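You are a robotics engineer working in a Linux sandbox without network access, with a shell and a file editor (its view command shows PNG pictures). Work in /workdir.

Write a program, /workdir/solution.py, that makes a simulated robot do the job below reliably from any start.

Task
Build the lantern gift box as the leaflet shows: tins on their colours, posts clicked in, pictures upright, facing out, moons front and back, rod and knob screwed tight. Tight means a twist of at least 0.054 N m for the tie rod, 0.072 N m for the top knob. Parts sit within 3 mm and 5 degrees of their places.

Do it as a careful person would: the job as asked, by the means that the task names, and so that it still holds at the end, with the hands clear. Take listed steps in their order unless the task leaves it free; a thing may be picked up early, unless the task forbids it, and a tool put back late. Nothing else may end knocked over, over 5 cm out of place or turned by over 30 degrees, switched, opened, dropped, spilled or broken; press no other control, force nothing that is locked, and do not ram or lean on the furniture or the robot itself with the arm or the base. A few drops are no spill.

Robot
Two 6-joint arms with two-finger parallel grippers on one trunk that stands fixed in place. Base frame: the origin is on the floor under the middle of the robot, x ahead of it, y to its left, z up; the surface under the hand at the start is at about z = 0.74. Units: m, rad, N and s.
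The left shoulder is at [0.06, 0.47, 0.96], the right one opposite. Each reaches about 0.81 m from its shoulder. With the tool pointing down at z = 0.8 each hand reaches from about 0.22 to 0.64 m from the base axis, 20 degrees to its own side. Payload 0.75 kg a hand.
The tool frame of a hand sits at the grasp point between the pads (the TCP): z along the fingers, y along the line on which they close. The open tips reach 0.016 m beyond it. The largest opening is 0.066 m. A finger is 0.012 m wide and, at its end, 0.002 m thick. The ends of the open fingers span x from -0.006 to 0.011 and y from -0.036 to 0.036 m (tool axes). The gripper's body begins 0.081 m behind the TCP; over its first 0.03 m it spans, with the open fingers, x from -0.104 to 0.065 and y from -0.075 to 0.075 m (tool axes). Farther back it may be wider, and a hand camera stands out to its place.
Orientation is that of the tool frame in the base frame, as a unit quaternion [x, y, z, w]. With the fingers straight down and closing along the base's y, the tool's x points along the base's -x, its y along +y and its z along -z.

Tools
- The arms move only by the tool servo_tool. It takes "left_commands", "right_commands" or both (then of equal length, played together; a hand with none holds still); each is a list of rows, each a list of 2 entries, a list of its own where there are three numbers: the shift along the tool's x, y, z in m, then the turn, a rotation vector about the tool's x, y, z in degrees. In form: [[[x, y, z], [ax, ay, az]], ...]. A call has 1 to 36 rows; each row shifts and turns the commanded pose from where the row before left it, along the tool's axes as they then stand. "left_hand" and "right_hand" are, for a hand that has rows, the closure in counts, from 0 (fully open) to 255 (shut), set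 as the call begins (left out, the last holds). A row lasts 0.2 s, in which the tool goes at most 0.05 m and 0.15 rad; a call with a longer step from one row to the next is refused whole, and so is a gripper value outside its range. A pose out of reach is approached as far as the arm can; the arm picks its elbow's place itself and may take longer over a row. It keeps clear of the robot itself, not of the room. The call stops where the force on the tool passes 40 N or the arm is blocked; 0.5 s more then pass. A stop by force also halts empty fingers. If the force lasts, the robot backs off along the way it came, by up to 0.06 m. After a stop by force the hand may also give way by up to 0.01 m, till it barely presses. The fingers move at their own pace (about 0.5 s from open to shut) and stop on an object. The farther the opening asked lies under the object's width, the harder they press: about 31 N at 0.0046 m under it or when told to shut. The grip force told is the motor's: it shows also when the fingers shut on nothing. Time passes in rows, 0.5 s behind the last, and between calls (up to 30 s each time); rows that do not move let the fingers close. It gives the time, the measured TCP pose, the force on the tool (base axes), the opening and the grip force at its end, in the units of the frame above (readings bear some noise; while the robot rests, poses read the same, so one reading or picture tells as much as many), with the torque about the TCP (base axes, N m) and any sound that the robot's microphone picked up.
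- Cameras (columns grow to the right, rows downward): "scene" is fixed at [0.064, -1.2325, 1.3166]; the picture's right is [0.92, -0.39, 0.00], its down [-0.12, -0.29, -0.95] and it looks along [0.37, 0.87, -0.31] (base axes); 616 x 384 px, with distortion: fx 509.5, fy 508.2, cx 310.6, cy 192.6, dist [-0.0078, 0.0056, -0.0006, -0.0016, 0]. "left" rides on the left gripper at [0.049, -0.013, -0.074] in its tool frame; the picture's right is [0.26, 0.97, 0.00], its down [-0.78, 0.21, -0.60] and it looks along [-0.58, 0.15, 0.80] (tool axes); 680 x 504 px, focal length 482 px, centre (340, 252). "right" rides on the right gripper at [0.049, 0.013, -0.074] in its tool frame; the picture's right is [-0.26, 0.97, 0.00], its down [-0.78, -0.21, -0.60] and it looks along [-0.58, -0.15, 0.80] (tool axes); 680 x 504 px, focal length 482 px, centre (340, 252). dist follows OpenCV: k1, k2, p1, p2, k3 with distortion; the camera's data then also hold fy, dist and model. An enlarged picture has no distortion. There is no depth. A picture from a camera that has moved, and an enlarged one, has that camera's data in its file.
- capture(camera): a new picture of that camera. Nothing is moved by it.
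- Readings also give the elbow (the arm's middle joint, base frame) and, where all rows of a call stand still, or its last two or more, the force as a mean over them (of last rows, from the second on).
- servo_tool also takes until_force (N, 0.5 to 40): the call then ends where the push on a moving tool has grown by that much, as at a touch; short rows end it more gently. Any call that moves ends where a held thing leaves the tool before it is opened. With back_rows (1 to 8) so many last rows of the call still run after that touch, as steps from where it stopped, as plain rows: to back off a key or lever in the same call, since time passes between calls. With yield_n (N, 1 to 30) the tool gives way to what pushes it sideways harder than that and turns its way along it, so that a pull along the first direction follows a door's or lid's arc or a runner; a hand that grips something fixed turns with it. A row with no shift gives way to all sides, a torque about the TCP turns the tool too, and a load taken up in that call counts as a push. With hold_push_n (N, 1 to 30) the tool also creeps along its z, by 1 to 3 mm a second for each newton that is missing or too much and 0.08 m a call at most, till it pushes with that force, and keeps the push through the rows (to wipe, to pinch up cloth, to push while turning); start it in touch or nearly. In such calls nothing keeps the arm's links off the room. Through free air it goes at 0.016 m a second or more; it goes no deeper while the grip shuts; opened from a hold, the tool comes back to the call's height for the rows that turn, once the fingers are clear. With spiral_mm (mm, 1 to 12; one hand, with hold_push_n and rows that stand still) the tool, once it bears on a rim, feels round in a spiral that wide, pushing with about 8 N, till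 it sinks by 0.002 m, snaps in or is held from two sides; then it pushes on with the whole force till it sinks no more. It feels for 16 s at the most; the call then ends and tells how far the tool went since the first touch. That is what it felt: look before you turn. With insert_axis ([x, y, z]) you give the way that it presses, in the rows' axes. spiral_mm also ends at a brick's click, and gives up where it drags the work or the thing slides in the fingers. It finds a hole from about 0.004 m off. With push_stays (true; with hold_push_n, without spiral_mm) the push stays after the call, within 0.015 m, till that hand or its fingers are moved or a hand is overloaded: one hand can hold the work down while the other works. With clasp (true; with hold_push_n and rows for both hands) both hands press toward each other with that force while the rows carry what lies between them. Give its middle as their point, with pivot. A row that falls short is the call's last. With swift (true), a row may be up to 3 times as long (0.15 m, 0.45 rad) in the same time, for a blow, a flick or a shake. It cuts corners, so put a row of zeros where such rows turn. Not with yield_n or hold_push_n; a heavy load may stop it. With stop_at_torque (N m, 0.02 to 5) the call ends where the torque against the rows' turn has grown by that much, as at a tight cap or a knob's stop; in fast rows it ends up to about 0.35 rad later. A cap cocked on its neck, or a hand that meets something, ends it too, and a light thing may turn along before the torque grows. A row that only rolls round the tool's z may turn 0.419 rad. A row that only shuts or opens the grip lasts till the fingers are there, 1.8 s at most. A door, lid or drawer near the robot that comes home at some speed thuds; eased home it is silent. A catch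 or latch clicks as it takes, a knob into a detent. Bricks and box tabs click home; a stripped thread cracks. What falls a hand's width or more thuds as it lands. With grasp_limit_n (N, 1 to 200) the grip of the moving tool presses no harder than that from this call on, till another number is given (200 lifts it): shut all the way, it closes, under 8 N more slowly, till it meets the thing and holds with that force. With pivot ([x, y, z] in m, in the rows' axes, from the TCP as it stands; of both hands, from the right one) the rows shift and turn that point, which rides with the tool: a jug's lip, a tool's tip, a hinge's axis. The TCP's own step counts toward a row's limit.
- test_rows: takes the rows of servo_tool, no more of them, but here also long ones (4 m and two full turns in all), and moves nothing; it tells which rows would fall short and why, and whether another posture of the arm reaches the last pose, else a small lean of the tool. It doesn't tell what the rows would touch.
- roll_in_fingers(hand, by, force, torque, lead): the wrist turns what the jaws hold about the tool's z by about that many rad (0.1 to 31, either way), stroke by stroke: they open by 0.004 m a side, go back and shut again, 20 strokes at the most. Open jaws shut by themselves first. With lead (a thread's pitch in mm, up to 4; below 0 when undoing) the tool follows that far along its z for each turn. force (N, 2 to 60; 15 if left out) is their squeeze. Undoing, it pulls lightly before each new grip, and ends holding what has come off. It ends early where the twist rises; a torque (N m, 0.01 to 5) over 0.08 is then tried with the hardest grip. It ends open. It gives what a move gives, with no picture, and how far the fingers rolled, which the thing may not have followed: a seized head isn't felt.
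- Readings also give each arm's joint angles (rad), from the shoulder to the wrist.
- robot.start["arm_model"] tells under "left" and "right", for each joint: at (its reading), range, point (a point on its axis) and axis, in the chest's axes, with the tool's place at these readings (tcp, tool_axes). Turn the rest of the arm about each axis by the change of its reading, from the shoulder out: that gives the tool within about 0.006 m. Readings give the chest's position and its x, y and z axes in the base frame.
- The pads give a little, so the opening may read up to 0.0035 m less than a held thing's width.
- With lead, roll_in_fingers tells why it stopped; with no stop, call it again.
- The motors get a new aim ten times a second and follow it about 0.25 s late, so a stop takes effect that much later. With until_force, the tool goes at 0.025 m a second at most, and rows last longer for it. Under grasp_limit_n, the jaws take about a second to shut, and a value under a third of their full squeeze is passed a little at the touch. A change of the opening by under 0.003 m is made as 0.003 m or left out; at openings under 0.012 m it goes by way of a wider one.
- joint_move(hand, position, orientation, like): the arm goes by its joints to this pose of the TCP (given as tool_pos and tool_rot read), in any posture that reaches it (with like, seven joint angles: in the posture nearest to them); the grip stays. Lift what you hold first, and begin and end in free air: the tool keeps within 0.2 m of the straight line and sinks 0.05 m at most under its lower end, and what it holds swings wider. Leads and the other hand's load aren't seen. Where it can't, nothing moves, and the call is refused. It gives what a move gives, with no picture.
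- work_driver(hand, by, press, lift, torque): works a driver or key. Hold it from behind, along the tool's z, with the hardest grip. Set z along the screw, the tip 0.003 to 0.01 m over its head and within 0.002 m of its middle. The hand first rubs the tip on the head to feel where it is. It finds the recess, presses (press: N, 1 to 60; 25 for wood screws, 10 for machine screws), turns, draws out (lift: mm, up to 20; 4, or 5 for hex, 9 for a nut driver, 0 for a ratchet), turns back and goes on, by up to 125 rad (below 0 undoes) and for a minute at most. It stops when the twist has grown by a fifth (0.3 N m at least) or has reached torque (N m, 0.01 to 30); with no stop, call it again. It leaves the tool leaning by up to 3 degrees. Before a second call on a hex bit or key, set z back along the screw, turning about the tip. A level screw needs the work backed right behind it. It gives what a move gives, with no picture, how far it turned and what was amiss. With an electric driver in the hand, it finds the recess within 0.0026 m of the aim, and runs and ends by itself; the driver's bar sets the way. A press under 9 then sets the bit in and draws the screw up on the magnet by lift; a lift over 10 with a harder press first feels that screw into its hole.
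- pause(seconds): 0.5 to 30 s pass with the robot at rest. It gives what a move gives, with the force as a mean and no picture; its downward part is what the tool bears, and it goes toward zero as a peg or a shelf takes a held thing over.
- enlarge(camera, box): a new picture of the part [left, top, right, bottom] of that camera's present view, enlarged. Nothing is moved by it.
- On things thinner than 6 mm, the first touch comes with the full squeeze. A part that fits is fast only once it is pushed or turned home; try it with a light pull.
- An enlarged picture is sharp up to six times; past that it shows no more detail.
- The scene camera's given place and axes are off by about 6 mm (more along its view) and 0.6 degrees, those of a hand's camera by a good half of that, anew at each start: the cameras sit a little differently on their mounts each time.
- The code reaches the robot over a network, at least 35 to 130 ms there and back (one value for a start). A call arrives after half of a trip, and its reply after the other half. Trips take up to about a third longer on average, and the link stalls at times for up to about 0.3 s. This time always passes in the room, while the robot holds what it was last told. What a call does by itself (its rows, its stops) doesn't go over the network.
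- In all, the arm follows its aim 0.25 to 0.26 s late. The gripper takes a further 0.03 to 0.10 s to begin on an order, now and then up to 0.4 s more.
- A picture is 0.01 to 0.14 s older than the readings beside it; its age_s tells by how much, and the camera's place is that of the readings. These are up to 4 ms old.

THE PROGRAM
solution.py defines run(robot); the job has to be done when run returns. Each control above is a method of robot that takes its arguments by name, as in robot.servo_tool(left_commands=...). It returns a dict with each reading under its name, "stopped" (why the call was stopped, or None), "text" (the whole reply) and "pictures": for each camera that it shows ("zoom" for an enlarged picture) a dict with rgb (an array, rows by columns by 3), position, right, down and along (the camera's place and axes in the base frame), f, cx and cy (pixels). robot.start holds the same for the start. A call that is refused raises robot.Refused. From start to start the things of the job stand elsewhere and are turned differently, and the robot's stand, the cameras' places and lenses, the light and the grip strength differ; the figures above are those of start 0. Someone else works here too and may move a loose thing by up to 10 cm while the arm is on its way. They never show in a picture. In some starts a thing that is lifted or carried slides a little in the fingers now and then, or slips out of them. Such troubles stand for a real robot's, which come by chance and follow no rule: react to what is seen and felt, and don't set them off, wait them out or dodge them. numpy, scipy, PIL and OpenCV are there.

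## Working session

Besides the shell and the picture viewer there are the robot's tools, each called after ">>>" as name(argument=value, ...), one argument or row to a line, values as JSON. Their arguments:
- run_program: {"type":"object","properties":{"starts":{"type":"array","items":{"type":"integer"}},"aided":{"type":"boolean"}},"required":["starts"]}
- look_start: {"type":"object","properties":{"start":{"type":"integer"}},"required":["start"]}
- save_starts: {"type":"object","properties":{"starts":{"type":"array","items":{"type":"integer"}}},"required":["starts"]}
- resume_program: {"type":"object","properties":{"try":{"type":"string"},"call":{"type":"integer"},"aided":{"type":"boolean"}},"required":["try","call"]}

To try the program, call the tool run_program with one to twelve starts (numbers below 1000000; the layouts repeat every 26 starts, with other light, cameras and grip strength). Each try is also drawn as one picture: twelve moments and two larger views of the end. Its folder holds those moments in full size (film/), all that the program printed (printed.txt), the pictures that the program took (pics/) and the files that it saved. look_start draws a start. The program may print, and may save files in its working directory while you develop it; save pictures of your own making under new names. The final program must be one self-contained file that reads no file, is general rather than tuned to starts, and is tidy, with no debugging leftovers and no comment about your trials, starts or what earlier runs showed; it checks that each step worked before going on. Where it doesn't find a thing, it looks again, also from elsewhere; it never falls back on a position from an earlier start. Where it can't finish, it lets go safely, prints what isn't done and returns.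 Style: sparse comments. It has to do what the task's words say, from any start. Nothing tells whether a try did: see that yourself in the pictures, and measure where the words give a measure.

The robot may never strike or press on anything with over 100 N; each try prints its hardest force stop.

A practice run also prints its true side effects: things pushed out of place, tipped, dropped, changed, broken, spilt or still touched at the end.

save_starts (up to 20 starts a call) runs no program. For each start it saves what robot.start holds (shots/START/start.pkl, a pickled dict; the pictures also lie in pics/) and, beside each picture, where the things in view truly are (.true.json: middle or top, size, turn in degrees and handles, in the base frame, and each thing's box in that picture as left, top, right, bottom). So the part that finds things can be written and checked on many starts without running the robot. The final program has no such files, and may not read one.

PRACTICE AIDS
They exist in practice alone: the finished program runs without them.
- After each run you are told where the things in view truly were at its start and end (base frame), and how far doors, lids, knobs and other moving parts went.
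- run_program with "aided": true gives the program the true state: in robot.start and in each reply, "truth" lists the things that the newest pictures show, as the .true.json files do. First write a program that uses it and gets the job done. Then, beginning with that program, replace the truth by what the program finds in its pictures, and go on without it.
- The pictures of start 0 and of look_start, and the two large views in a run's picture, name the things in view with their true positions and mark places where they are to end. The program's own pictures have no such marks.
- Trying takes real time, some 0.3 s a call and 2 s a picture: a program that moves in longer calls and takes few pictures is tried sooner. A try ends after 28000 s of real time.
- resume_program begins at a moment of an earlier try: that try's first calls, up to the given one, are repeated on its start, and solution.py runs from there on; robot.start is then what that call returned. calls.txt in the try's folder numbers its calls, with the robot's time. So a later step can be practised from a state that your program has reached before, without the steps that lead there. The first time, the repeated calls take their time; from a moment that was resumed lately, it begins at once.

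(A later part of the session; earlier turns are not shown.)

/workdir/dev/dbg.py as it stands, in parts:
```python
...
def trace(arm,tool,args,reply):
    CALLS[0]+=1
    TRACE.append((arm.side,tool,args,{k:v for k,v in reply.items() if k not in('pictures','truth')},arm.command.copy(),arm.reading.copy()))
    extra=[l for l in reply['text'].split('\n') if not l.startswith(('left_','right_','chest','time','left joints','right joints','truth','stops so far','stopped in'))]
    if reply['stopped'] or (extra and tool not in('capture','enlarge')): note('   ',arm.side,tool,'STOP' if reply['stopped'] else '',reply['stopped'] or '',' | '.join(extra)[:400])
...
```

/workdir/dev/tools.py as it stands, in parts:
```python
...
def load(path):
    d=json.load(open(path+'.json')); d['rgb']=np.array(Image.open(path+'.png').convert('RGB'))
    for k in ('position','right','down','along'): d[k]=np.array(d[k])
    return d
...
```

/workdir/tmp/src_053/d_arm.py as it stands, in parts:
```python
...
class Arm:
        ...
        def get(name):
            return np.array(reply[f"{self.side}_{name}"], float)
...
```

View /workdir/tmp/m.png

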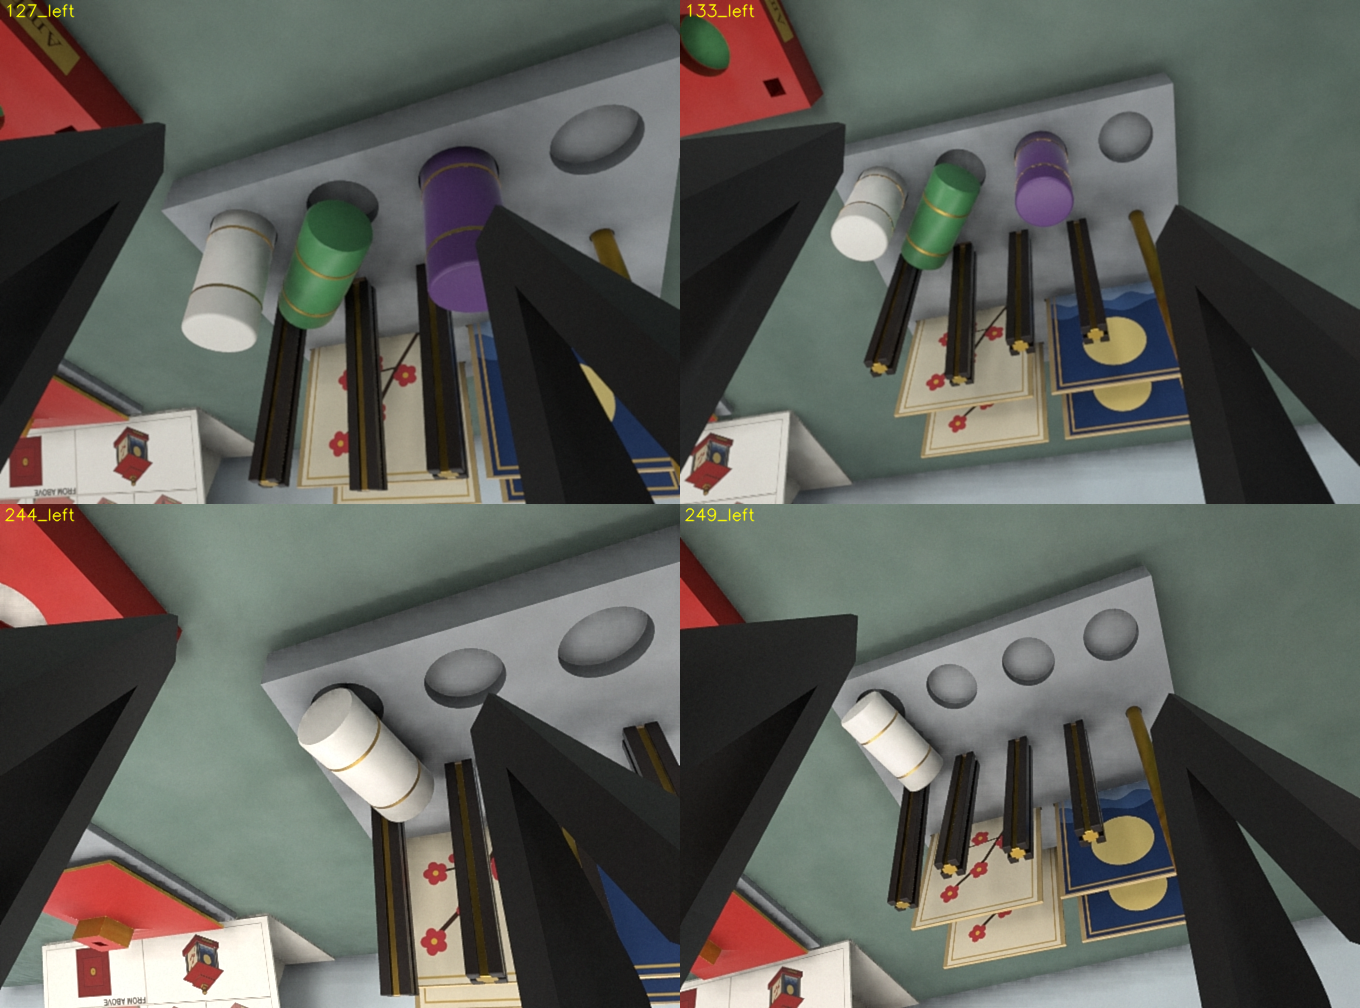

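```bash
cd /workdir && python - <<'E'
import pickle,numpy as np
np.set_printoptions(precision=3,suppress=True,linewidth=200)
for run in ('049_start29','049_start60','050_start70','056_start120','056_start121','056_start125','056_start126'):
    T=pickle.load(open(f'runs/{run}/trace.pkl','rb'))
    for i,t in enumerate(T):
        if 'left the tool' in t[3]['text'] :
            s=t[0]
            for u in T[i-2:i+2]:
                r=u[3]; rows=u[2].get(s+'_commands',[])
                print(run,u[0],len(rows),'t',r['time'],'pos',np.array(r[s+'_tool_pos']),'open',r[s+'_opening'],r[s+'_grasp_force'],(r['stopped'] or '')[:40], 'thud' in r['text'])
            print()
E
cat src/c_parts.py
```

```text
049_start60 right 3 t 1412.3 pos [ 0.62  -0.254  0.799] open 0.066 0.1  False
049_start60 right 3 t 1413.6 pos [ 0.62  -0.254  0.799] open 0.0432 28.4  False
049_start60 right 8 t 1416.3 pos [ 0.617 -0.255  0.851] open 0.0 22.7 stopped in row 8 (right hand): the held  False
049_start60 left 0 t 1417.3 pos [ 0.617 -0.255  0.851] open 0.0 22.6  False

050_start70 left 3 t 993.5 pos [0.617 0.232 0.866] open 0.002 32.1  False
050_start70 left 4 t 994.9 pos [0.616 0.232 0.887] open 0.0017 31.9  False
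050_start70 left 36 t 1002.7 pos [0.252 0.228 0.893] open 0.0 25.1 stopped in row 34 (left hand): the held  True
050_start70 left 3 t 1003.9 pos [0.251 0.228 0.893] open 0.0 24.5  False

056_start120 left 3 t 174.3 pos [0.453 0.17  0.828] open 0.0563 0.0  False
056_start120 left 3 t 175.7 pos [0.452 0.17  0.829] open 0.0386 24.4  False
056_start120 left 6 t 177.7 pos [0.45  0.172 0.864] open 0.0 18.8 stopped in row 5 (left hand): the held t False
056_start120 left 3 t 178.9 pos [0.45  0.172 0.864] open 0.0 18.4  False

056_start121 left 3 t 1101.4 pos [0.652 0.235 0.861] open 0.0018 33.2  False
056_start121 left 4 t 1102.7 pos [0.65  0.238 0.882] open 0.0018 33.5  False
056_start121 left 33 t 1110.4 pos [0.256 0.213 0.885] open 0.0 25.4 stopped in row 30 (left hand): the held  False
056_start121 left 3 t 1111.6 pos [0.255 0.213 0.886] open 0.0 25.9  False

056_start125 left 7 t 356.2 pos [0.439 0.158 0.82 ] open 0.0564 0.0  False
056_start125 left 3 t 357.6 pos [0.439 0.158 0.819] open 0.0389 22.0  False
056_start125 left 6 t 359.9 pos [0.438 0.158 0.857] open 0.0 17.6 stopped in row 6 (left hand): the held t False
056_start125 left 3 t 361.1 pos [0.437 0.158 0.857] open 0.0 17.2  False

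056_start126 right 6 t 1577.6 pos [ 0.315 -0.262  0.768] open 0.0568 0.1  False
056_start126 right 3 t 1579.0 pos [ 0.315 -0.263  0.767] open 0.027 21.8  False
056_start126 right 6 t 1581.6 pos [ 0.313 -0.264  0.807] open 0.0 17.3 stopped in row 6 (right hand): the held  False
056_start126 left 0 t 1582.6 pos [ 0.313 -0.264  0.807] open 0.0 17.0  False

# ---------------------------------------------------------------- the kit and the grippers (mm)

TABLE = 0.74
FEET = 0.002  # under the base (m)
CORNERS = ((1, 1), (-1, 1), (-1, -1), (1, -1))
DECK, WELL, WELL_DEPTH, SOCKET, STUD = 30.0, 29.0, 14.0, 66.0, 9.5
TIN_HEIGHT, POST_HEIGHT, TENON, ROD_HEIGHT, PANEL_HEIGHT = 84.0, 144.0, 14.0, 214.0, 128.0
KNOB_HEIGHT, KNOB_SEAT, RACK_TOP, TRAY_TOP = 35.5, 204.0, 27.0, 9.0
KNOB_MIDDLE = EZ * 0.02  # of its head (m)
FINGERTIP = np.array([0.0033, 0.0, 0.0141])  # in the tool frame (m)
# half width of eaves and skirt, height of eaves, half width, foot and top of the collar
LARGE_ROOF, SMALL_ROOF = (93.9, 80, 8.2, 21.8, 29.9, 52.0), (53.8, 27, 5.3, 15.8, 21.0, 35.1)
BLOSSOMS = ((-2.25, 38.7), (-22.5, 48.65), (24.6, 51.0), (0.0, 78.85), (-26.9, 99.15))
TIN_SLOTS = [(-75, y, 17) for y in (-102, -34, 34, 102)]
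POST_SLOTS = [(0, y, 13) for y in (-104, -52, 0, 52)]
ROD_SLOT = (0, 104, 5)
PANEL_SLOTS = [(x, y, 11) for x in (80, 140) for y in (-68, 68)]


def square(half, z, x=0.0, y=0.0):
    return [(x + a * half, y + b * half, z) for a, b in CORNERS]


def quarters():
    return [rot(EZ * k * np.pi / 2) for k in range(4)]


def ring(half, z, n=4):
    return [R @ (half, t, z) for R in quarters() for t in np.linspace(-half, half, n, endpoint=False)]


def column(z0, z1, n):
    return [(0, 0, z) for z in np.linspace(z0, z1, n)]


def base_shape():
    S = Shape().box((-85, -85, 0), (85, 85, DECK))
    S.mark("red", ring(78, DECK) + ring(55, DECK, 2)).mark("red", ring(100, DECK / 2), -1)
    S.mark("red", square(WELL, DECK - WELL_DEPTH), -3).mark("vivid", square(WELL, DECK - WELL_DEPTH), 6)
    S.outline(square(85, DECK), EZ, RED)
    for R in quarters():
        S.line(R @ (85, -85, 0), R @ (85, 85, 0), EZ, R @ EX, contrast=RED)
        S.line(R @ (85, 85, 0), R @ (85, 85, DECK), R @ (-1, -1, 0), R @ EX, R @ EY, RED)
    for a, b in CORNERS:
        S.outline(square(6.25, DECK, a * SOCKET, b * SOCKET), EZ, RED, hole=True)
        S.circle(np.array([a * WELL, b * WELL, DECK]), 20.73, RED, hole=True)
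    return S.lathe([(3, DECK), (3, DECK + 8), (2, DECK + 9)], GOLD)


def rack_shape():
    S = Shape().box((-110, -140, 0), (170, 140, RACK_TOP), ANY)
    for x, y, _ in TIN_SLOTS:
        S.circle(np.array([x, y, RACK_TOP]), 21.5, ANY, hole=True)
    return S


def tin_shape():
    S = Shape().lathe([(20, 0.4), (20, TIN_HEIGHT - 0.4)], ANY).mark("vivid", square(9, TIN_HEIGHT) + column(40, 60, 2))
    S.circle(EZ * (TIN_HEIGHT - 0.4), 19.7, ANY, rim=True)
    S.circle(EZ * 0.4, 19.7, ANY, normal=-EZ, rim=True)
    return S.band(20.1, 21.2, 23.4).band(20.1, 63.3, 65.5)


def post_shape():
    S = Shape().box((-8.87, -8.87, TENON), (8.87, 8.87, POST_HEIGHT - 0.15), DARK)
    S.box((-5.87, -5.87, 0.15), (5.87, 5.87, TENON), GOLD).mark("dark", column(50, 130, 6))
    for R in quarters():
        S.line(R @ (5.25, -2.4, POST_HEIGHT), R @ (5.25, 2.4, POST_HEIGHT), R @ -EX, EZ, contrast=GOLD)
        for s in (-1, 1):
            S.line(R @ (2.4, 2.4 * s, POST_HEIGHT), R @ (5.25, 2.4 * s, POST_HEIGHT), R @ EY * -s, EZ, contrast=GOLD)
            S.line(R @ (8.9, 2.35 * s, TENON + 2), R @ (8.9, 2.35 * s, POST_HEIGHT - 2), R @ EY * -s, R @ (0.06, s, 0), R @ (-1, s, 0), GOLD)
    return S


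def rod_shape():
    S = Shape().lathe([(5.9, 0), (5.9, 197.5), (3, 201.5)], ANY).lathe([(2.9, 201.5), (2.9, 212.5)], GOLD)
    S.circle(EZ * 0, 5.7, ANY, normal=-EZ, rim=True)
    S.circle(EZ * (ROD_HEIGHT - 0.5), 2, GOLD, rim=True)
    return S.mark("gold", column(50, 190, 8))


def panel_shape(picture=None):
    S = Shape().box((-1.5, -60.4, 0), (1.5, 60.4, PANEL_HEIGHT), ANY)

    def arc(y, z, r, angles, contrast):
        out = np.c_[0 * angles, np.cos(angles * DEG), np.sin(angles * DEG)]
        S.samples((-1.5, y, z) + r * out, np.cross(EX, out), -out, -EX, ANY, contrast)
    for s in (-1, 1):
        S.line((-1.5, 56.3 * s, 2), (-1.5, 56.3 * s, PANEL_HEIGHT - 2), EY * s, -EX, contrast=GOLD)
    if picture == "blossoms":
        for (y, z), petal in itertools.product(BLOSSOMS, range(36, 360, 72)):
            arc(y + 5.4 * np.cos(petal * DEG), z + 5.4 * np.sin(petal * DEG), 4.2, petal + np.linspace(-55, 55, 7), RED)
        return S
    if picture == "moon":
        arc(-2.25, 82.3, 27, np.arange(0, 360, 2), WARM)
    for half, margin, hole in ((53, 4.5, False), (51.3, 6.2, True)):
        S.outline([(-1.5, a * half, margin if b < 0 else PANEL_HEIGHT - margin) for a, b in CORNERS], -EX, WARM, hole)
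    return S


def roof_shape(half, skirt, eave, collar, foot, top):
    S = Shape().solid(square(half, eave) + square(half, eave + 3.8) + square(collar, 0.7 * foot + 0.3 * eave))
    S.box((-collar, -collar, eave), (collar, collar, top)).box((-skirt, -skirt, 0), (skirt, skirt, eave))
    for R in quarters():
        out = R @ EX
        S.line(R @ (half, -half, eave + 3.8), R @ (half, half, eave + 3.8), -out, EZ + 0.12 * out, contrast=RED)
        S.line(R @ (half, -half, eave), R @ (half, half, eave), EZ, out, contrast=WARM)
        S.line(R @ (collar, -collar, foot), R @ (collar, collar, foot), EZ, out, contrast=GOLD)
        S.line(R @ (collar, -collar, top), R @ (collar, collar, top), -EZ, out, contrast=GOLD)
        S.line(R @ (collar, collar, foot), R @ (collar, collar, top), R @ (-1, -1, 0), out, R @ EY, GOLD)
    S.outline(square(6.85, top), EZ, RED, hole=True)
    return S.mark("red", ring(half - 7, eave + 4) + ring(collar + 14, foot - 8, 2)).mark("red", ring(half + 9, eave), -1)


def knob_shape():
    S = Shape().lathe([(10.8, 0.2), (10.8, 13.6)], GOLD).lathe([(14.4, 13.6), (14.4, 26.2), (1.5, KNOB_HEIGHT)], GOLD)
    S.circle(EZ * 0.2, 10.8, GOLD, normal=-EZ, rim=True)
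    S.circle(EZ * 13.6, 14.4, GOLD, normal=-EZ, rim=True)
    S.circle(EZ * 26.2, 14.4, GOLD, rim=True)
    return S.mark("gold", column(3, 30, 4) + square(6, 20)).mark("gold", ring(24, 17, 2) + column(-20, 54, 2), -0.6)


@functools.lru_cache(None)
def hand_shape(opening):
    """Fingers and gripper body in the tool frame."""
    S = Shape()
    for s in (-1, 1):
        def at(*p):
            return (np.reshape(p, (-1, 3)) + [0, opening / 2, 0]) * [1, s, 1]
        A, B, C, E, F = at(8.2, -0.4, 14.1, -1.5, -0.4, 14.1, -20.85, 5, -38.5, 8.05, 2.35, 14.1, 18.6, 24.9, -38.5)
        S.solid(np.vstack([A, B, C, E, F, at(-1.5, 2.3, 14.1, 18.6, 5, -38.5, -20.8, 25, -38.5,
                                             -30, 8, -65, -30, 28, -65, 19, 8, -81, 19, 28, -81, -26, 8, -81, -26, 28, -81)]))
        S.solid(np.vstack([at(x, y, z) for y in (6, 28) for x, z in ((17, -38), (26, -44), (30, -53), (27, -63), (17, -67))]))
        for a, b, share in ((A, B, 1), (B, C, 0.6), (E, F, 0.5)):
            S.line(a, a + share * (b - a), (A + B + C + F) / 4 - a, 0.5 * EX - EZ, contrast=DARK)
    S.box((-24, -76, -103), (24, 76, -81)).box((-30, -32, -215), (40, 32, -103))
    return S.box((-105, -26, -145), (-30, 26, -86)).box((24, -22, -106), (62, 22, -88))


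def camera_shape():
    return Shape().box((-9, -9, -19), (9, 9, -1))


def link_shape():
    return Shape().box((-35, -35, -25), (35, 35, 330))


def room_shape():
    """The robot's stand, the leaflet with the wall behind it, and the end of the table that others use."""
    S = Shape().box((-300, -800, 600), (178, 800, 836)).box((750, -800, 600), (1000, 800, 1300))
    return S.box((280, 520, 600), (750, 900, 900))
```

```bash
cd /workdir && cat src/e_cell.py; sed -n 290,348p src/g_job.py
```

```text
# ---------------------------------------------------------------- moving about and looking

class Cell:
    """Both arms and the things around them."""

    def __init__(self, robot):
        self.left, self.right = self.arms = Arm(robot, "left"), Arm(robot, "right")
        self.left.mate, self.right.mate = self.right, self.left
        self.calibration = Calibration(self.arms)
        self.room = Body("room", room_shape())
        self.things = []
        self.dice, self.stray = np.random.default_rng(0), 0.0

    @property
    def scene(self):
        return [self.room] + self.things + self.left.bodies + self.right.bodies

    def gap(self, arm, q, ignore=(), opening=None, limit=0.03, load=True, ghosts=()):
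        """How near the arm, at these joint angles, and its load come to anything else."""
        T, points, axes = arm.chain.walk(q)
        hand = arm.hand.shape if opening is None else hand_shape(round(opening / MM))
        clouds = [apply(T, hand.skin), apply(T @ arm.camera.T, arm.camera.shape.skin)]
        if load and arm.load is not None:
            clouds.append(apply(T @ arm.load.T, arm.load.shape.skin))
        clouds += [apply(pose, link.shape.skin[::3]) for pose, link in zip(arm.link_poses(points, axes), arm.links)]
        others = [b for b in [*self.things, self.room, *arm.mate.bodies, *ghosts] if b is not arm.load and b not in ignore]
        poses = [b.pose for b in others]
        middles = np.array([apply(pose, b.shape.ball[0]) for b, pose in zip(others, poses)])
        radii = np.array([b.shape.ball[1] for b in others])
        for P in clouds:
            lo, hi = P.min(0), P.max(0)
            limit = min(limit, lo[2] - TABLE)
            apart = np.linalg.norm(np.maximum(0, np.maximum(lo - middles, middles - hi)), axis=1) - radii
            for i in np.flatnonzero(apart < limit + 0.02):
                more = 0.015 if others[i] in arm.mate.bodies or others[i] in ghosts else 0.0
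                limit = others[i].shape.gap(apply(inv(poses[i]), P), limit + more) - more
        return limit

    def room_for(self, body, pose, limit):
        """How near a body would come to other things at this pose."""
        return min(other.shape.gap(apply(inv(other.pose) @ pose, body.shape.skin), limit)
                   for other in self.things + [self.room] if not other.rides_on(body))

    def whim(self):
        """Breaks near ties another way each time that a step is tried again."""
        return 0.15 * self.stray * self.dice.uniform()

    def route(self, arm, goal, margin=0.022):
        """A joint path to the goal that keeps clear of everything."""
        start = arm.q
        ends = [(arm.chain.pose(q)[:3, 3], self.gap(arm, q)) for q in (start, goal)]
        if min(self.gap(arm, goal, self.things), 0.01) < min(self.gap(arm, goal, self.things + arm.mate.bodies), 0.01):
            return None

        def leg(a, b):
            n = int(np.abs((b - a) * [0.6, 0.6, 0.5, 0.3, 0.3, 0.14]).sum() / 0.03) + 1
            return [a + (b - a) * (k + 1) / n for k in range(n)]

        @functools.lru_cache(None)
        def free(a, b):
            path = leg(np.array(a), np.array(b))
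            for q in path[1::2] + path[::2]:
                p = arm.chain.pose(q)[:3, 3]
                need = min([margin] + [gap - 0.3 * abs(gap) - 0.001 + 0.15 * norm((p - end) * [1, 1, 0.2]) for end, gap in ends])
                if self.gap(arm, q, limit=margin + 1e-6) < need:
                    return False
            return True

        def raised(q, height, aside=(0, 0, 0)):
            T = shifted(arm.chain.pose(q), EZ * height + aside)
            inward = unit((arm.chain.shoulder - T[:3, 3]) * [1, 1, 0])
            upright = frame(T[:3, 3], swing(T[:3, 2], -EZ) @ T[:3, :3])
            for back, righted in itertools.product(np.arange(0, 0.2, 0.01), (0, 0.5, 1) if arm.chain.stretch(T) < 0.9 else (0,)):
                found = arm.chain.solve(shifted(blend(T, upright, righted), inward * back), q[5])
                if found is not None:
                    return found
            return q

        def ways():
            yield []
            heights = (0, 0.05, 0.1, 0.16, 0.23)
            for a, b in sorted(itertools.product(heights, heights), key=sum)[1:]:
                yield [raised(q, h) for q, h in ((start, a), (goal, b)) if h]
            for n in range(240):
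                (a, b, c), asides = self.dice.choice(heights, 3), self.dice.normal(0, 0.09, (3, 3)) * [1, 1, 0]
                middle = raised(start + self.dice.uniform() * (goal - start), c, asides[2])
                yield [raised(start, a, asides[0] * a * n / 30), middle, raised(goal, b, asides[1] * b * n / 30)]

        for vias in ways():
            stops = [start] + vias + [goal]
            if all(free(tuple(a), tuple(b)) for a, b in zip(stops, stops[1:])):
                return list(zip(stops, stops[1:]))
        return None

    def back_off(self, arm):
        """Lifts the hand, and what it holds, straight up till it is clear."""
        path = [arm.q]
        while len(path) < 22 and self.gap(arm, path[-1], arm.mate.bodies) < 0.011:
            q = arm.chain.solve(shifted(arm.pose, EZ * 0.01 * len(path)), arm.q[5], 0.99)
            if q is None:
                break
            path.append(q)
        if len(path) > 1:
            arm.follow(path[1:], still=2)

    def rest(self, arm):
        goal = arm.solve(frame((0.3, 0.4 * arm.sign, 1.08), aim(-0.2 * arm.sign)), np.zeros(6))
        if np.abs(goal - arm.q).max() > 0.08:
            self.travel(arm, goal, 0, False)

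    def travel(self, arm, goal, still=3, make_way=True):
        if goal is arm.q:
            return
        legs, path = self.route(arm, goal), []
        if legs is None and make_way:
            self.rest(arm.mate)
            legs = self.route(arm, goal) or self.route(arm, goal, 0.012)
        if legs is None:
            raise Trouble(f"no free way for the {arm.side} arm")
        for a, b in legs:
            poses = [arm.chain.pose(a + (b - a) * s) for s in np.linspace(0, 1, 7)]
            n = int(6 * max(np.linalg.norm(untwist(inv(A) @ B).reshape(2, 3) / [[0.04], [0.125]], axis=1).max()
                            for A, B in zip(poses, poses[1:]))) + 1
            path += [a + (b - a) * (k + 1) / n for k in range(n)] + [b]
        if arm.follow(path, still=still):
            raise Trouble(f"the {arm.side} arm met something on its way")

    def viewpoint(self, arm, points, azimuths, distances=(0.27,), tilts=(10, 0, 25, 40), hidden=(), ghosts=(), stay=False):
        """Joint angles from which the arm's camera sees most of the points, for the first azimuths that serve."""
        points = np.reshape(points, (-1, 3))
        hand = Body("hand", arm.hand.shape)
        lens = View({"rgb": np.zeros((504, 680, 3), np.uint8), "f": 482.0, "cx": 340.0, "cy": 252.0}, Body("lens", None, arm.camera.T, hand))
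        blockers = [b for b in [hand, self.room, *self.things, *arm.mate.bodies] if b not in hidden and b is not arm.load]
        options = [(0.0, arm.q)] if stay and norm(arm.camera.place - points.mean(0)) < max(distances) else []
        for (i, azimuth), (j, distance), (k, tilt) in itertools.product(*map(enumerate, (azimuths, distances, tilts))):
            R = aim((azimuth + self.stray) * DEG, tilt * DEG)
            q = arm.chain.solve(frame(points.mean(0) - R @ apply(arm.camera.T, EZ * distance), R), 0.0, 0.97)
            if q is not None:
                options.append((0.05 + 0.15 * i / len(azimuths) + 0.04 * j + 0.01 * k, q))
        best = (-np.inf, None)
        for cost, q in sorted(options, key=lambda o: o[0]):
            if 1 - cost > best[0]:
                hand.T = arm.chain.pose(q)
                score = (lens.clear(points, blockers, margin=0.002) & lens.inside(lens.project(points), 35)).mean() - cost
                if score > best[0] and self.gap(arm, q, ghosts=ghosts) >= 0.022:
                    best = (score, q)
        if best[1] is None:
            raise NoView(f"the {arm.side} hand finds no place to look from")
        note("   viewpoint", round(best[0], 2), best[1] is arm.q, (arm.chain.pose(best[1]) @ arm.camera.T)[:3, 2:].T)  #dbg
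        return best[1]

    def candidates(self, views, body, scene, stances, region, step, count=3):
        """The poses within a region where the pictures' colours suit the body, and what stands in it, best."""
        parts = [part for part in self.family(body) if part is not body] + [body]
        marks = [(colour, apply(inv(body.pose) @ part.pose, P), weight) for part in parts for colour, P, weight in part.shape.marks]
        if not marks:
            return
        (x0, x1), (y0, y1) = region
        places = np.array(list(itertools.product(np.arange(x0, x1, step), np.arange(y0, y1, step), [0.0])))
        others = [other for other in scene if other not in parts]
        score = sum(view.scan(marks, others, stances, places, TABLE + 0.03) for view in views) / len(views)
        for other in others:
            if other in self.things:
                score[:, other.shape.distances(apply(inv(other.pose), places + EZ * (TABLE + 0.02))) < 0.4 * body.shape.ball[1]] = -1
        for _ in range(count):
            k, i = np.unravel_index(score.argmax(), score.shape)
            note("   candidate", body.name, round(score[k, i], 2), places[i] + stances[k][:3, 3], round(yaw_of(stances[k]) / DEG))  #dbg
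            if score[k, i] < 0.15:
                return
            yield shifted(stances[k], places[i])
            score[:, np.linalg.norm(places - places[i], axis=1) < 3 * step] = -1

    def align(self, view, body, targets, scene, reach):
        """Turns a body about the camera so that the targets' edges lie roughly on the picture's."""
        rolls = np.arange(-6, 7, 1.5) * DEG if reach > 45 else (0.0,)
        shift, roll = view.slide(targets, scene, reach, rolls)
        turn = rot(np.array([-shift[1], shift[0], 0]) / view.f) @ rot(EZ * roll)
        camera = view.camera.pose
        body.T = rigid(body.T @ inv(body.pose) @ camera @ frame(R=turn) @ inv(camera) @ body.pose)

    def sight(self, arm, view, body, targets, reach=15, least=0.5, hidden=()):
        """Measures a landmark from the camera and hands that to the calibration."""
        before, scene = body.T.copy(), [other for other in self.scene if other not in hidden]
        self.align(view, body, targets, scene, reach)
        loose = Loose(body, 20, 5, inv(body.pose) @ arm.camera.pose)
        fit = Fit([view], targets, [loose], scene, (12, 8, 5, 3, 2))
        hits, share = fit.support()
        good = hits > 60 and share > least
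        note("   sight", arm.side, body.name, hits, round(share, 2), untwist(inv(before) @ body.T) / spread(1, 1))  #dbg
        snap(view, targets, scene, "sight")  #dbg
        moved = norm(body.place - before[:3, 3]) > (np.inf, 0.03, 0.008)[min(self.calibration.count(arm, body), 2)]
        if good and not moved:
            self.calibration.add(arm, body, fit.covariance(body))
        body.T = before
        if good and moved:
            raise Missing(body)
        return good

    def measure_mount(self, arm, views):
        """Finds the camera's place on the hand from where the open fingers show."""
        before, starts = arm.camera.T, []
        for depth in np.arange(-0.012, 0.013, 0.004):
            arm.camera.T = arm.mount @ frame(EZ * depth)
            shift = np.median([view.slide([arm.hand], [], 60)[0] for view in views], 0)
            starts.append(arm.camera.T @ frame(np.r_[-shift / views[0].f * (0.1 - depth), 0]))
        loose = Loose(arm.camera, (3.5, 3.5, 5), 0.35)
        fit = best_fit(views, [arm.hand], [loose], [], starts, (8, 5, 3, 2, 1.5), 3)
        note("   mount", arm.side, untwist(inv(arm.mount) @ arm.camera.T) / spread(1, 1), fit.support(), fit.fits)  #dbg
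        if fit.support()[1] > 0.8:
            self.calibration.mounts[arm] = arm.camera.T.copy(), fit.covariance(arm.camera) + np.diag(spread(0.3, 0.1) ** 2)
        else:
            arm.camera.T = before

    def look(self, arm, points, azimuths, distances, tilts=(10, 0, 25, 40), hidden=(), keep=False):
        self.travel(arm, self.viewpoint(arm, points, azimuths, distances, tilts, hidden), still=4)
        return arm.capture(keep)

    def choose(self, arm, part, options, opening, lift, release=None, good=0.007):
        """Of the options (cost, tool pose on the part, place for the part), the cheapest that the arm reaches with room to spare."""
        known = {}

        def check(T, height, opening, ignore=()):
            key = T.tobytes()
            if key not in known:
                poses = [arm.chain.solve(shifted(T, EZ * h), 0.0, 0.98) for h in (0, height)]
                known[key] = None
                if all(q is not None for q in poses):
                    strain = 8 * abs(poses[0][3]) + 5 * abs(poses[0][5]) + 500 * max(0, arm.chain.stretch(shifted(T, EZ * height)) - 0.95)
                    known[key] = strain, functools.cache(lambda: min(self.gap(arm, q, [*ignore, *arm.mate.bodies], opening, good, load=False)
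                                                                     for q in (poses[0], (3 * poses[0] + poses[1]) / 4)))
            return known[key]

        ranked = []
        for cost, G, place in options:
            pick = check(part.pose @ G, lift[0], opening)
            put = pick and (place is None and (0.0, lambda: good) or check(place @ G, lift[1], release or opening, (part,)))
            if put:
                ranked.append((cost + pick[0] + put[0], pick[1], put[1], G, place))
        best = (np.inf, None)
        for cost, pick, put, G, place in sorted(ranked, key=lambda o: o[0]):
            if cost >= best[0]:
                break
            if cost + 10000 * (good - pick()) < best[0]:
                room = min(pick(), put())
                if room > 0.001 and cost + 10000 * (good - room) < best[0]:
                    best = (cost + 10000 * (good - room), (G, place))
                    chosen = (round(cost), round(room / MM, 1), len(ranked))  #dbg
        if best[1] is None:
            raise Trouble(f"no way to take the {part.name}")
        note("   choose", part.name, chosen, "pick z", (part.pose @ best[1][0])[:3, 2], "at", best[1][0][:3, 3] / MM)  #dbg
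        return best[1]

    def family(self, body, but=()):
        return [other for other in self.things if other.rides_on(body) and other.name not in but]

    def watch(self, arm, part, floor=0.0):
        """Fits a held part and the box to both hands' pictures, also on the guess that either has slid; gives how well the part fits."""
        views, base, scene = [arm.mate.capture(), arm.capture()], self.base, self.scene
        self.calibration.forget(base)
        base.T = level(*base.place, yaw_of(base.T))
        box, before = self.family(base, ("tin", "panel")), (part.T, base.T)
        in_hand = Loose(part, (4, 0.8, 4), (1.2, 4, 0.8), inv(part.T) @ frame(EZ * 0.008))
        on_table = [Loose(base, (3, 3, 1), (0.2, 0.2, 2)), Loose(arm.mate.hand, 1, 0.2)]
        best_fit(views, box, on_table, scene, [base.T] + on_table[0].guesses(views, box, scene, (14, 14, 0), (0, 0, 7), 7))
        starts = [part.T] + in_hand.guesses(views, [part], scene, (7, 0, 7), (0, 6, 0), 6, 2)
        part.T = shifted(part.T, arm.pose[2, :3] * -0.008)
        starts += in_hand.guesses(views, [part], scene, (16, 0, 16), (0, 20, 0), 10, 3)
        lowest = (base.pose @ part.goal)[2, 3] + floor - 0.003
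        best_fit(views, [part], [in_hand], scene, starts, possible=lambda: part.place[2] > lowest)
        fit = Fit(views, [part] + box, [in_hand] + on_table, scene, (5, 3, 2))
        box_share, part_share = fit.support(box)[1], fit.support([part])[1]
        self.stats = [fit.support([part], v) for v in views], fit.support([part]), fit.support(box), best_fit.fits  #dbg
        note("   watch", part.name, [(h, round(s, 2)) for b in ([part], box) for v in views for h, s in [fit.support(b, v)]], best_fit.fits, untwist(before[0] @ inv(part.T)) / spread(1, 1), untwist(inv(before[1]) @ self.base.T) / spread(1, 1))  #dbg
        for view in views: snap(view, [part] + box, self.scene, "watch")  #dbg
        arm.mate.update()
        if box_share < 0.3:
            part.T, base.T = before
            raise Missing(base)
        return part_share
            return -np.inf
        return min(self.gap(arm, q, [*ignore, *arm.mate.bodies], opening, 0.01, False) / MM
                   - abs(q[3]) - 3 * arm.chain.stretch(T) - 4 * max(0, 0.7 - q[4]) - 20 * max(0, abs(q[5]) - 2.4) for q, T in zip(joints, poses))

    def lead_in(self, arm, part, depth, toes, lean, dip):
        """Dips a leaning part's lowest corner into its hole, draws it against the wall, and rights it there."""
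        mouth = max((Mouth(arm, part, self.base, toe, depth) for toe in toes),
                    key=lambda m: self.ease_of(arm, [m.tool(-4.5, 0, 32, 0, lean), m.tool(0, 0, 0, 0, lean)], [self.base])
                    + self.whim())
        note("   lean toward", mouth.pose[:3, 0])  #dbg
        hole = apply(self.base.pose @ part.goal, EZ * depth * MM)
        points = [hole + EZ * z + 0.008 * np.array([a, b, 0]) for a, b in CORNERS for z in (0.002, 0.025, 0.05)]
        self.travel(arm, arm.solve(mouth.tool(-4.5, 0, 32, 0, lean), np.zeros(6)))
        self.observe(arm, points, [mouth.tool(5, 0, -3, 0, lean), mouth.tool(0, 0, -depth), arm.pose])
        aside = 0.0
        for attempt in range(4):
            self.mind(arm, part)
            mouth.hover(-4.5, 0, 5, 0, lean)
            mouth.push(-4.5, 0, -dip, 0, lean)
            mouth.push(0, 0, -dip - 0.5, 0, lean, wait=False)
            for push in (1.2, 2.2, 3.2):
                if mouth.push(0, 0, -dip - 0.5, 0, lean, force=(push, 0, -1.5))[0] > -1.5:
                    break
            if norm(mouth.state[:2]) < 7:
                mouth.push(0, 0, -dip - 1, 0, 0.7 * lean, force=(1.5, 0, -3.5), wait=False)
                mouth.push(0, aside, -dip - 2, force=(1.5, 0, -3.5), wait=False)
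                for sway in ((0, -2), (2, 0), (-2, 0), (0, 2), (0, -3.5)):
                    state = mouth.push(0, aside, -8, *sway, force=(0.8, 0, -3))
                    if norm(state[:2]) > 10:
                        break
                    if state[2] < -5:
                        return mouth
                    aside = np.clip(aside - 0.25 * state[1], -4, 4)
            mouth.withdraw(20)
        raise Trouble(f"the {part.name} doesn't go in")

    def place_tin(self, i):
        arm, tin = self.left, self.tins[i]
        if tin.parent is self.base:
            return
        grips = [(tilt - 2 * depth, frame(EZ * (TIN_HEIGHT - depth) * MM, aim(heading * DEG, tilt * DEG)))
                 for heading in (-60, -30, 0, 30) for tilt in (5, 15, 25) for depth in (12, 22)]
        places = [self.base.pose @ level(*self.wells[i], k * np.pi / 4) for k in range(8)]
        self.hold(arm, tin, [(*grip, place) for grip in grips for place in places], 0.056, (0.04, 0.1), 0.05)
        mouth = self.lead_in(arm, tin, WELL_DEPTH, [rot(EZ * k * np.pi / 4) @ (20, 0, 0) for k in range(8)], 10, 4)
        mouth.push(0, 0, -WELL_DEPTH, force=(0, 0, -2))
        self.watch(arm, tin)
        note("   seen", mouth.state)  #dbg
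        if norm(mouth.state[:2]) > 3.5 or mouth.state[2] > 3 - WELL_DEPTH:
            raise Trouble("a tin doesn't sink into its well")
        self.release(arm, tin, 0.05, 0.06)

    def place_post(self, i):
        arm, post = self.left, self.posts[i]
        if post.parent is not self.base:
            sockets = [np.array(corner) * MM for corner in square(SOCKET, DECK - TENON)]
            socket = max((p for p in sockets if all(norm(other.T[:3, 3] - p) > 0.01 for other in self.posts[:i])),
                         key=lambda p: apply(self.base.pose, p) @ [0.2, 1, 0])
            grips = [(tilt + h / 3, frame(EZ * h * MM, aim(heading * DEG, tilt * DEG)))
```

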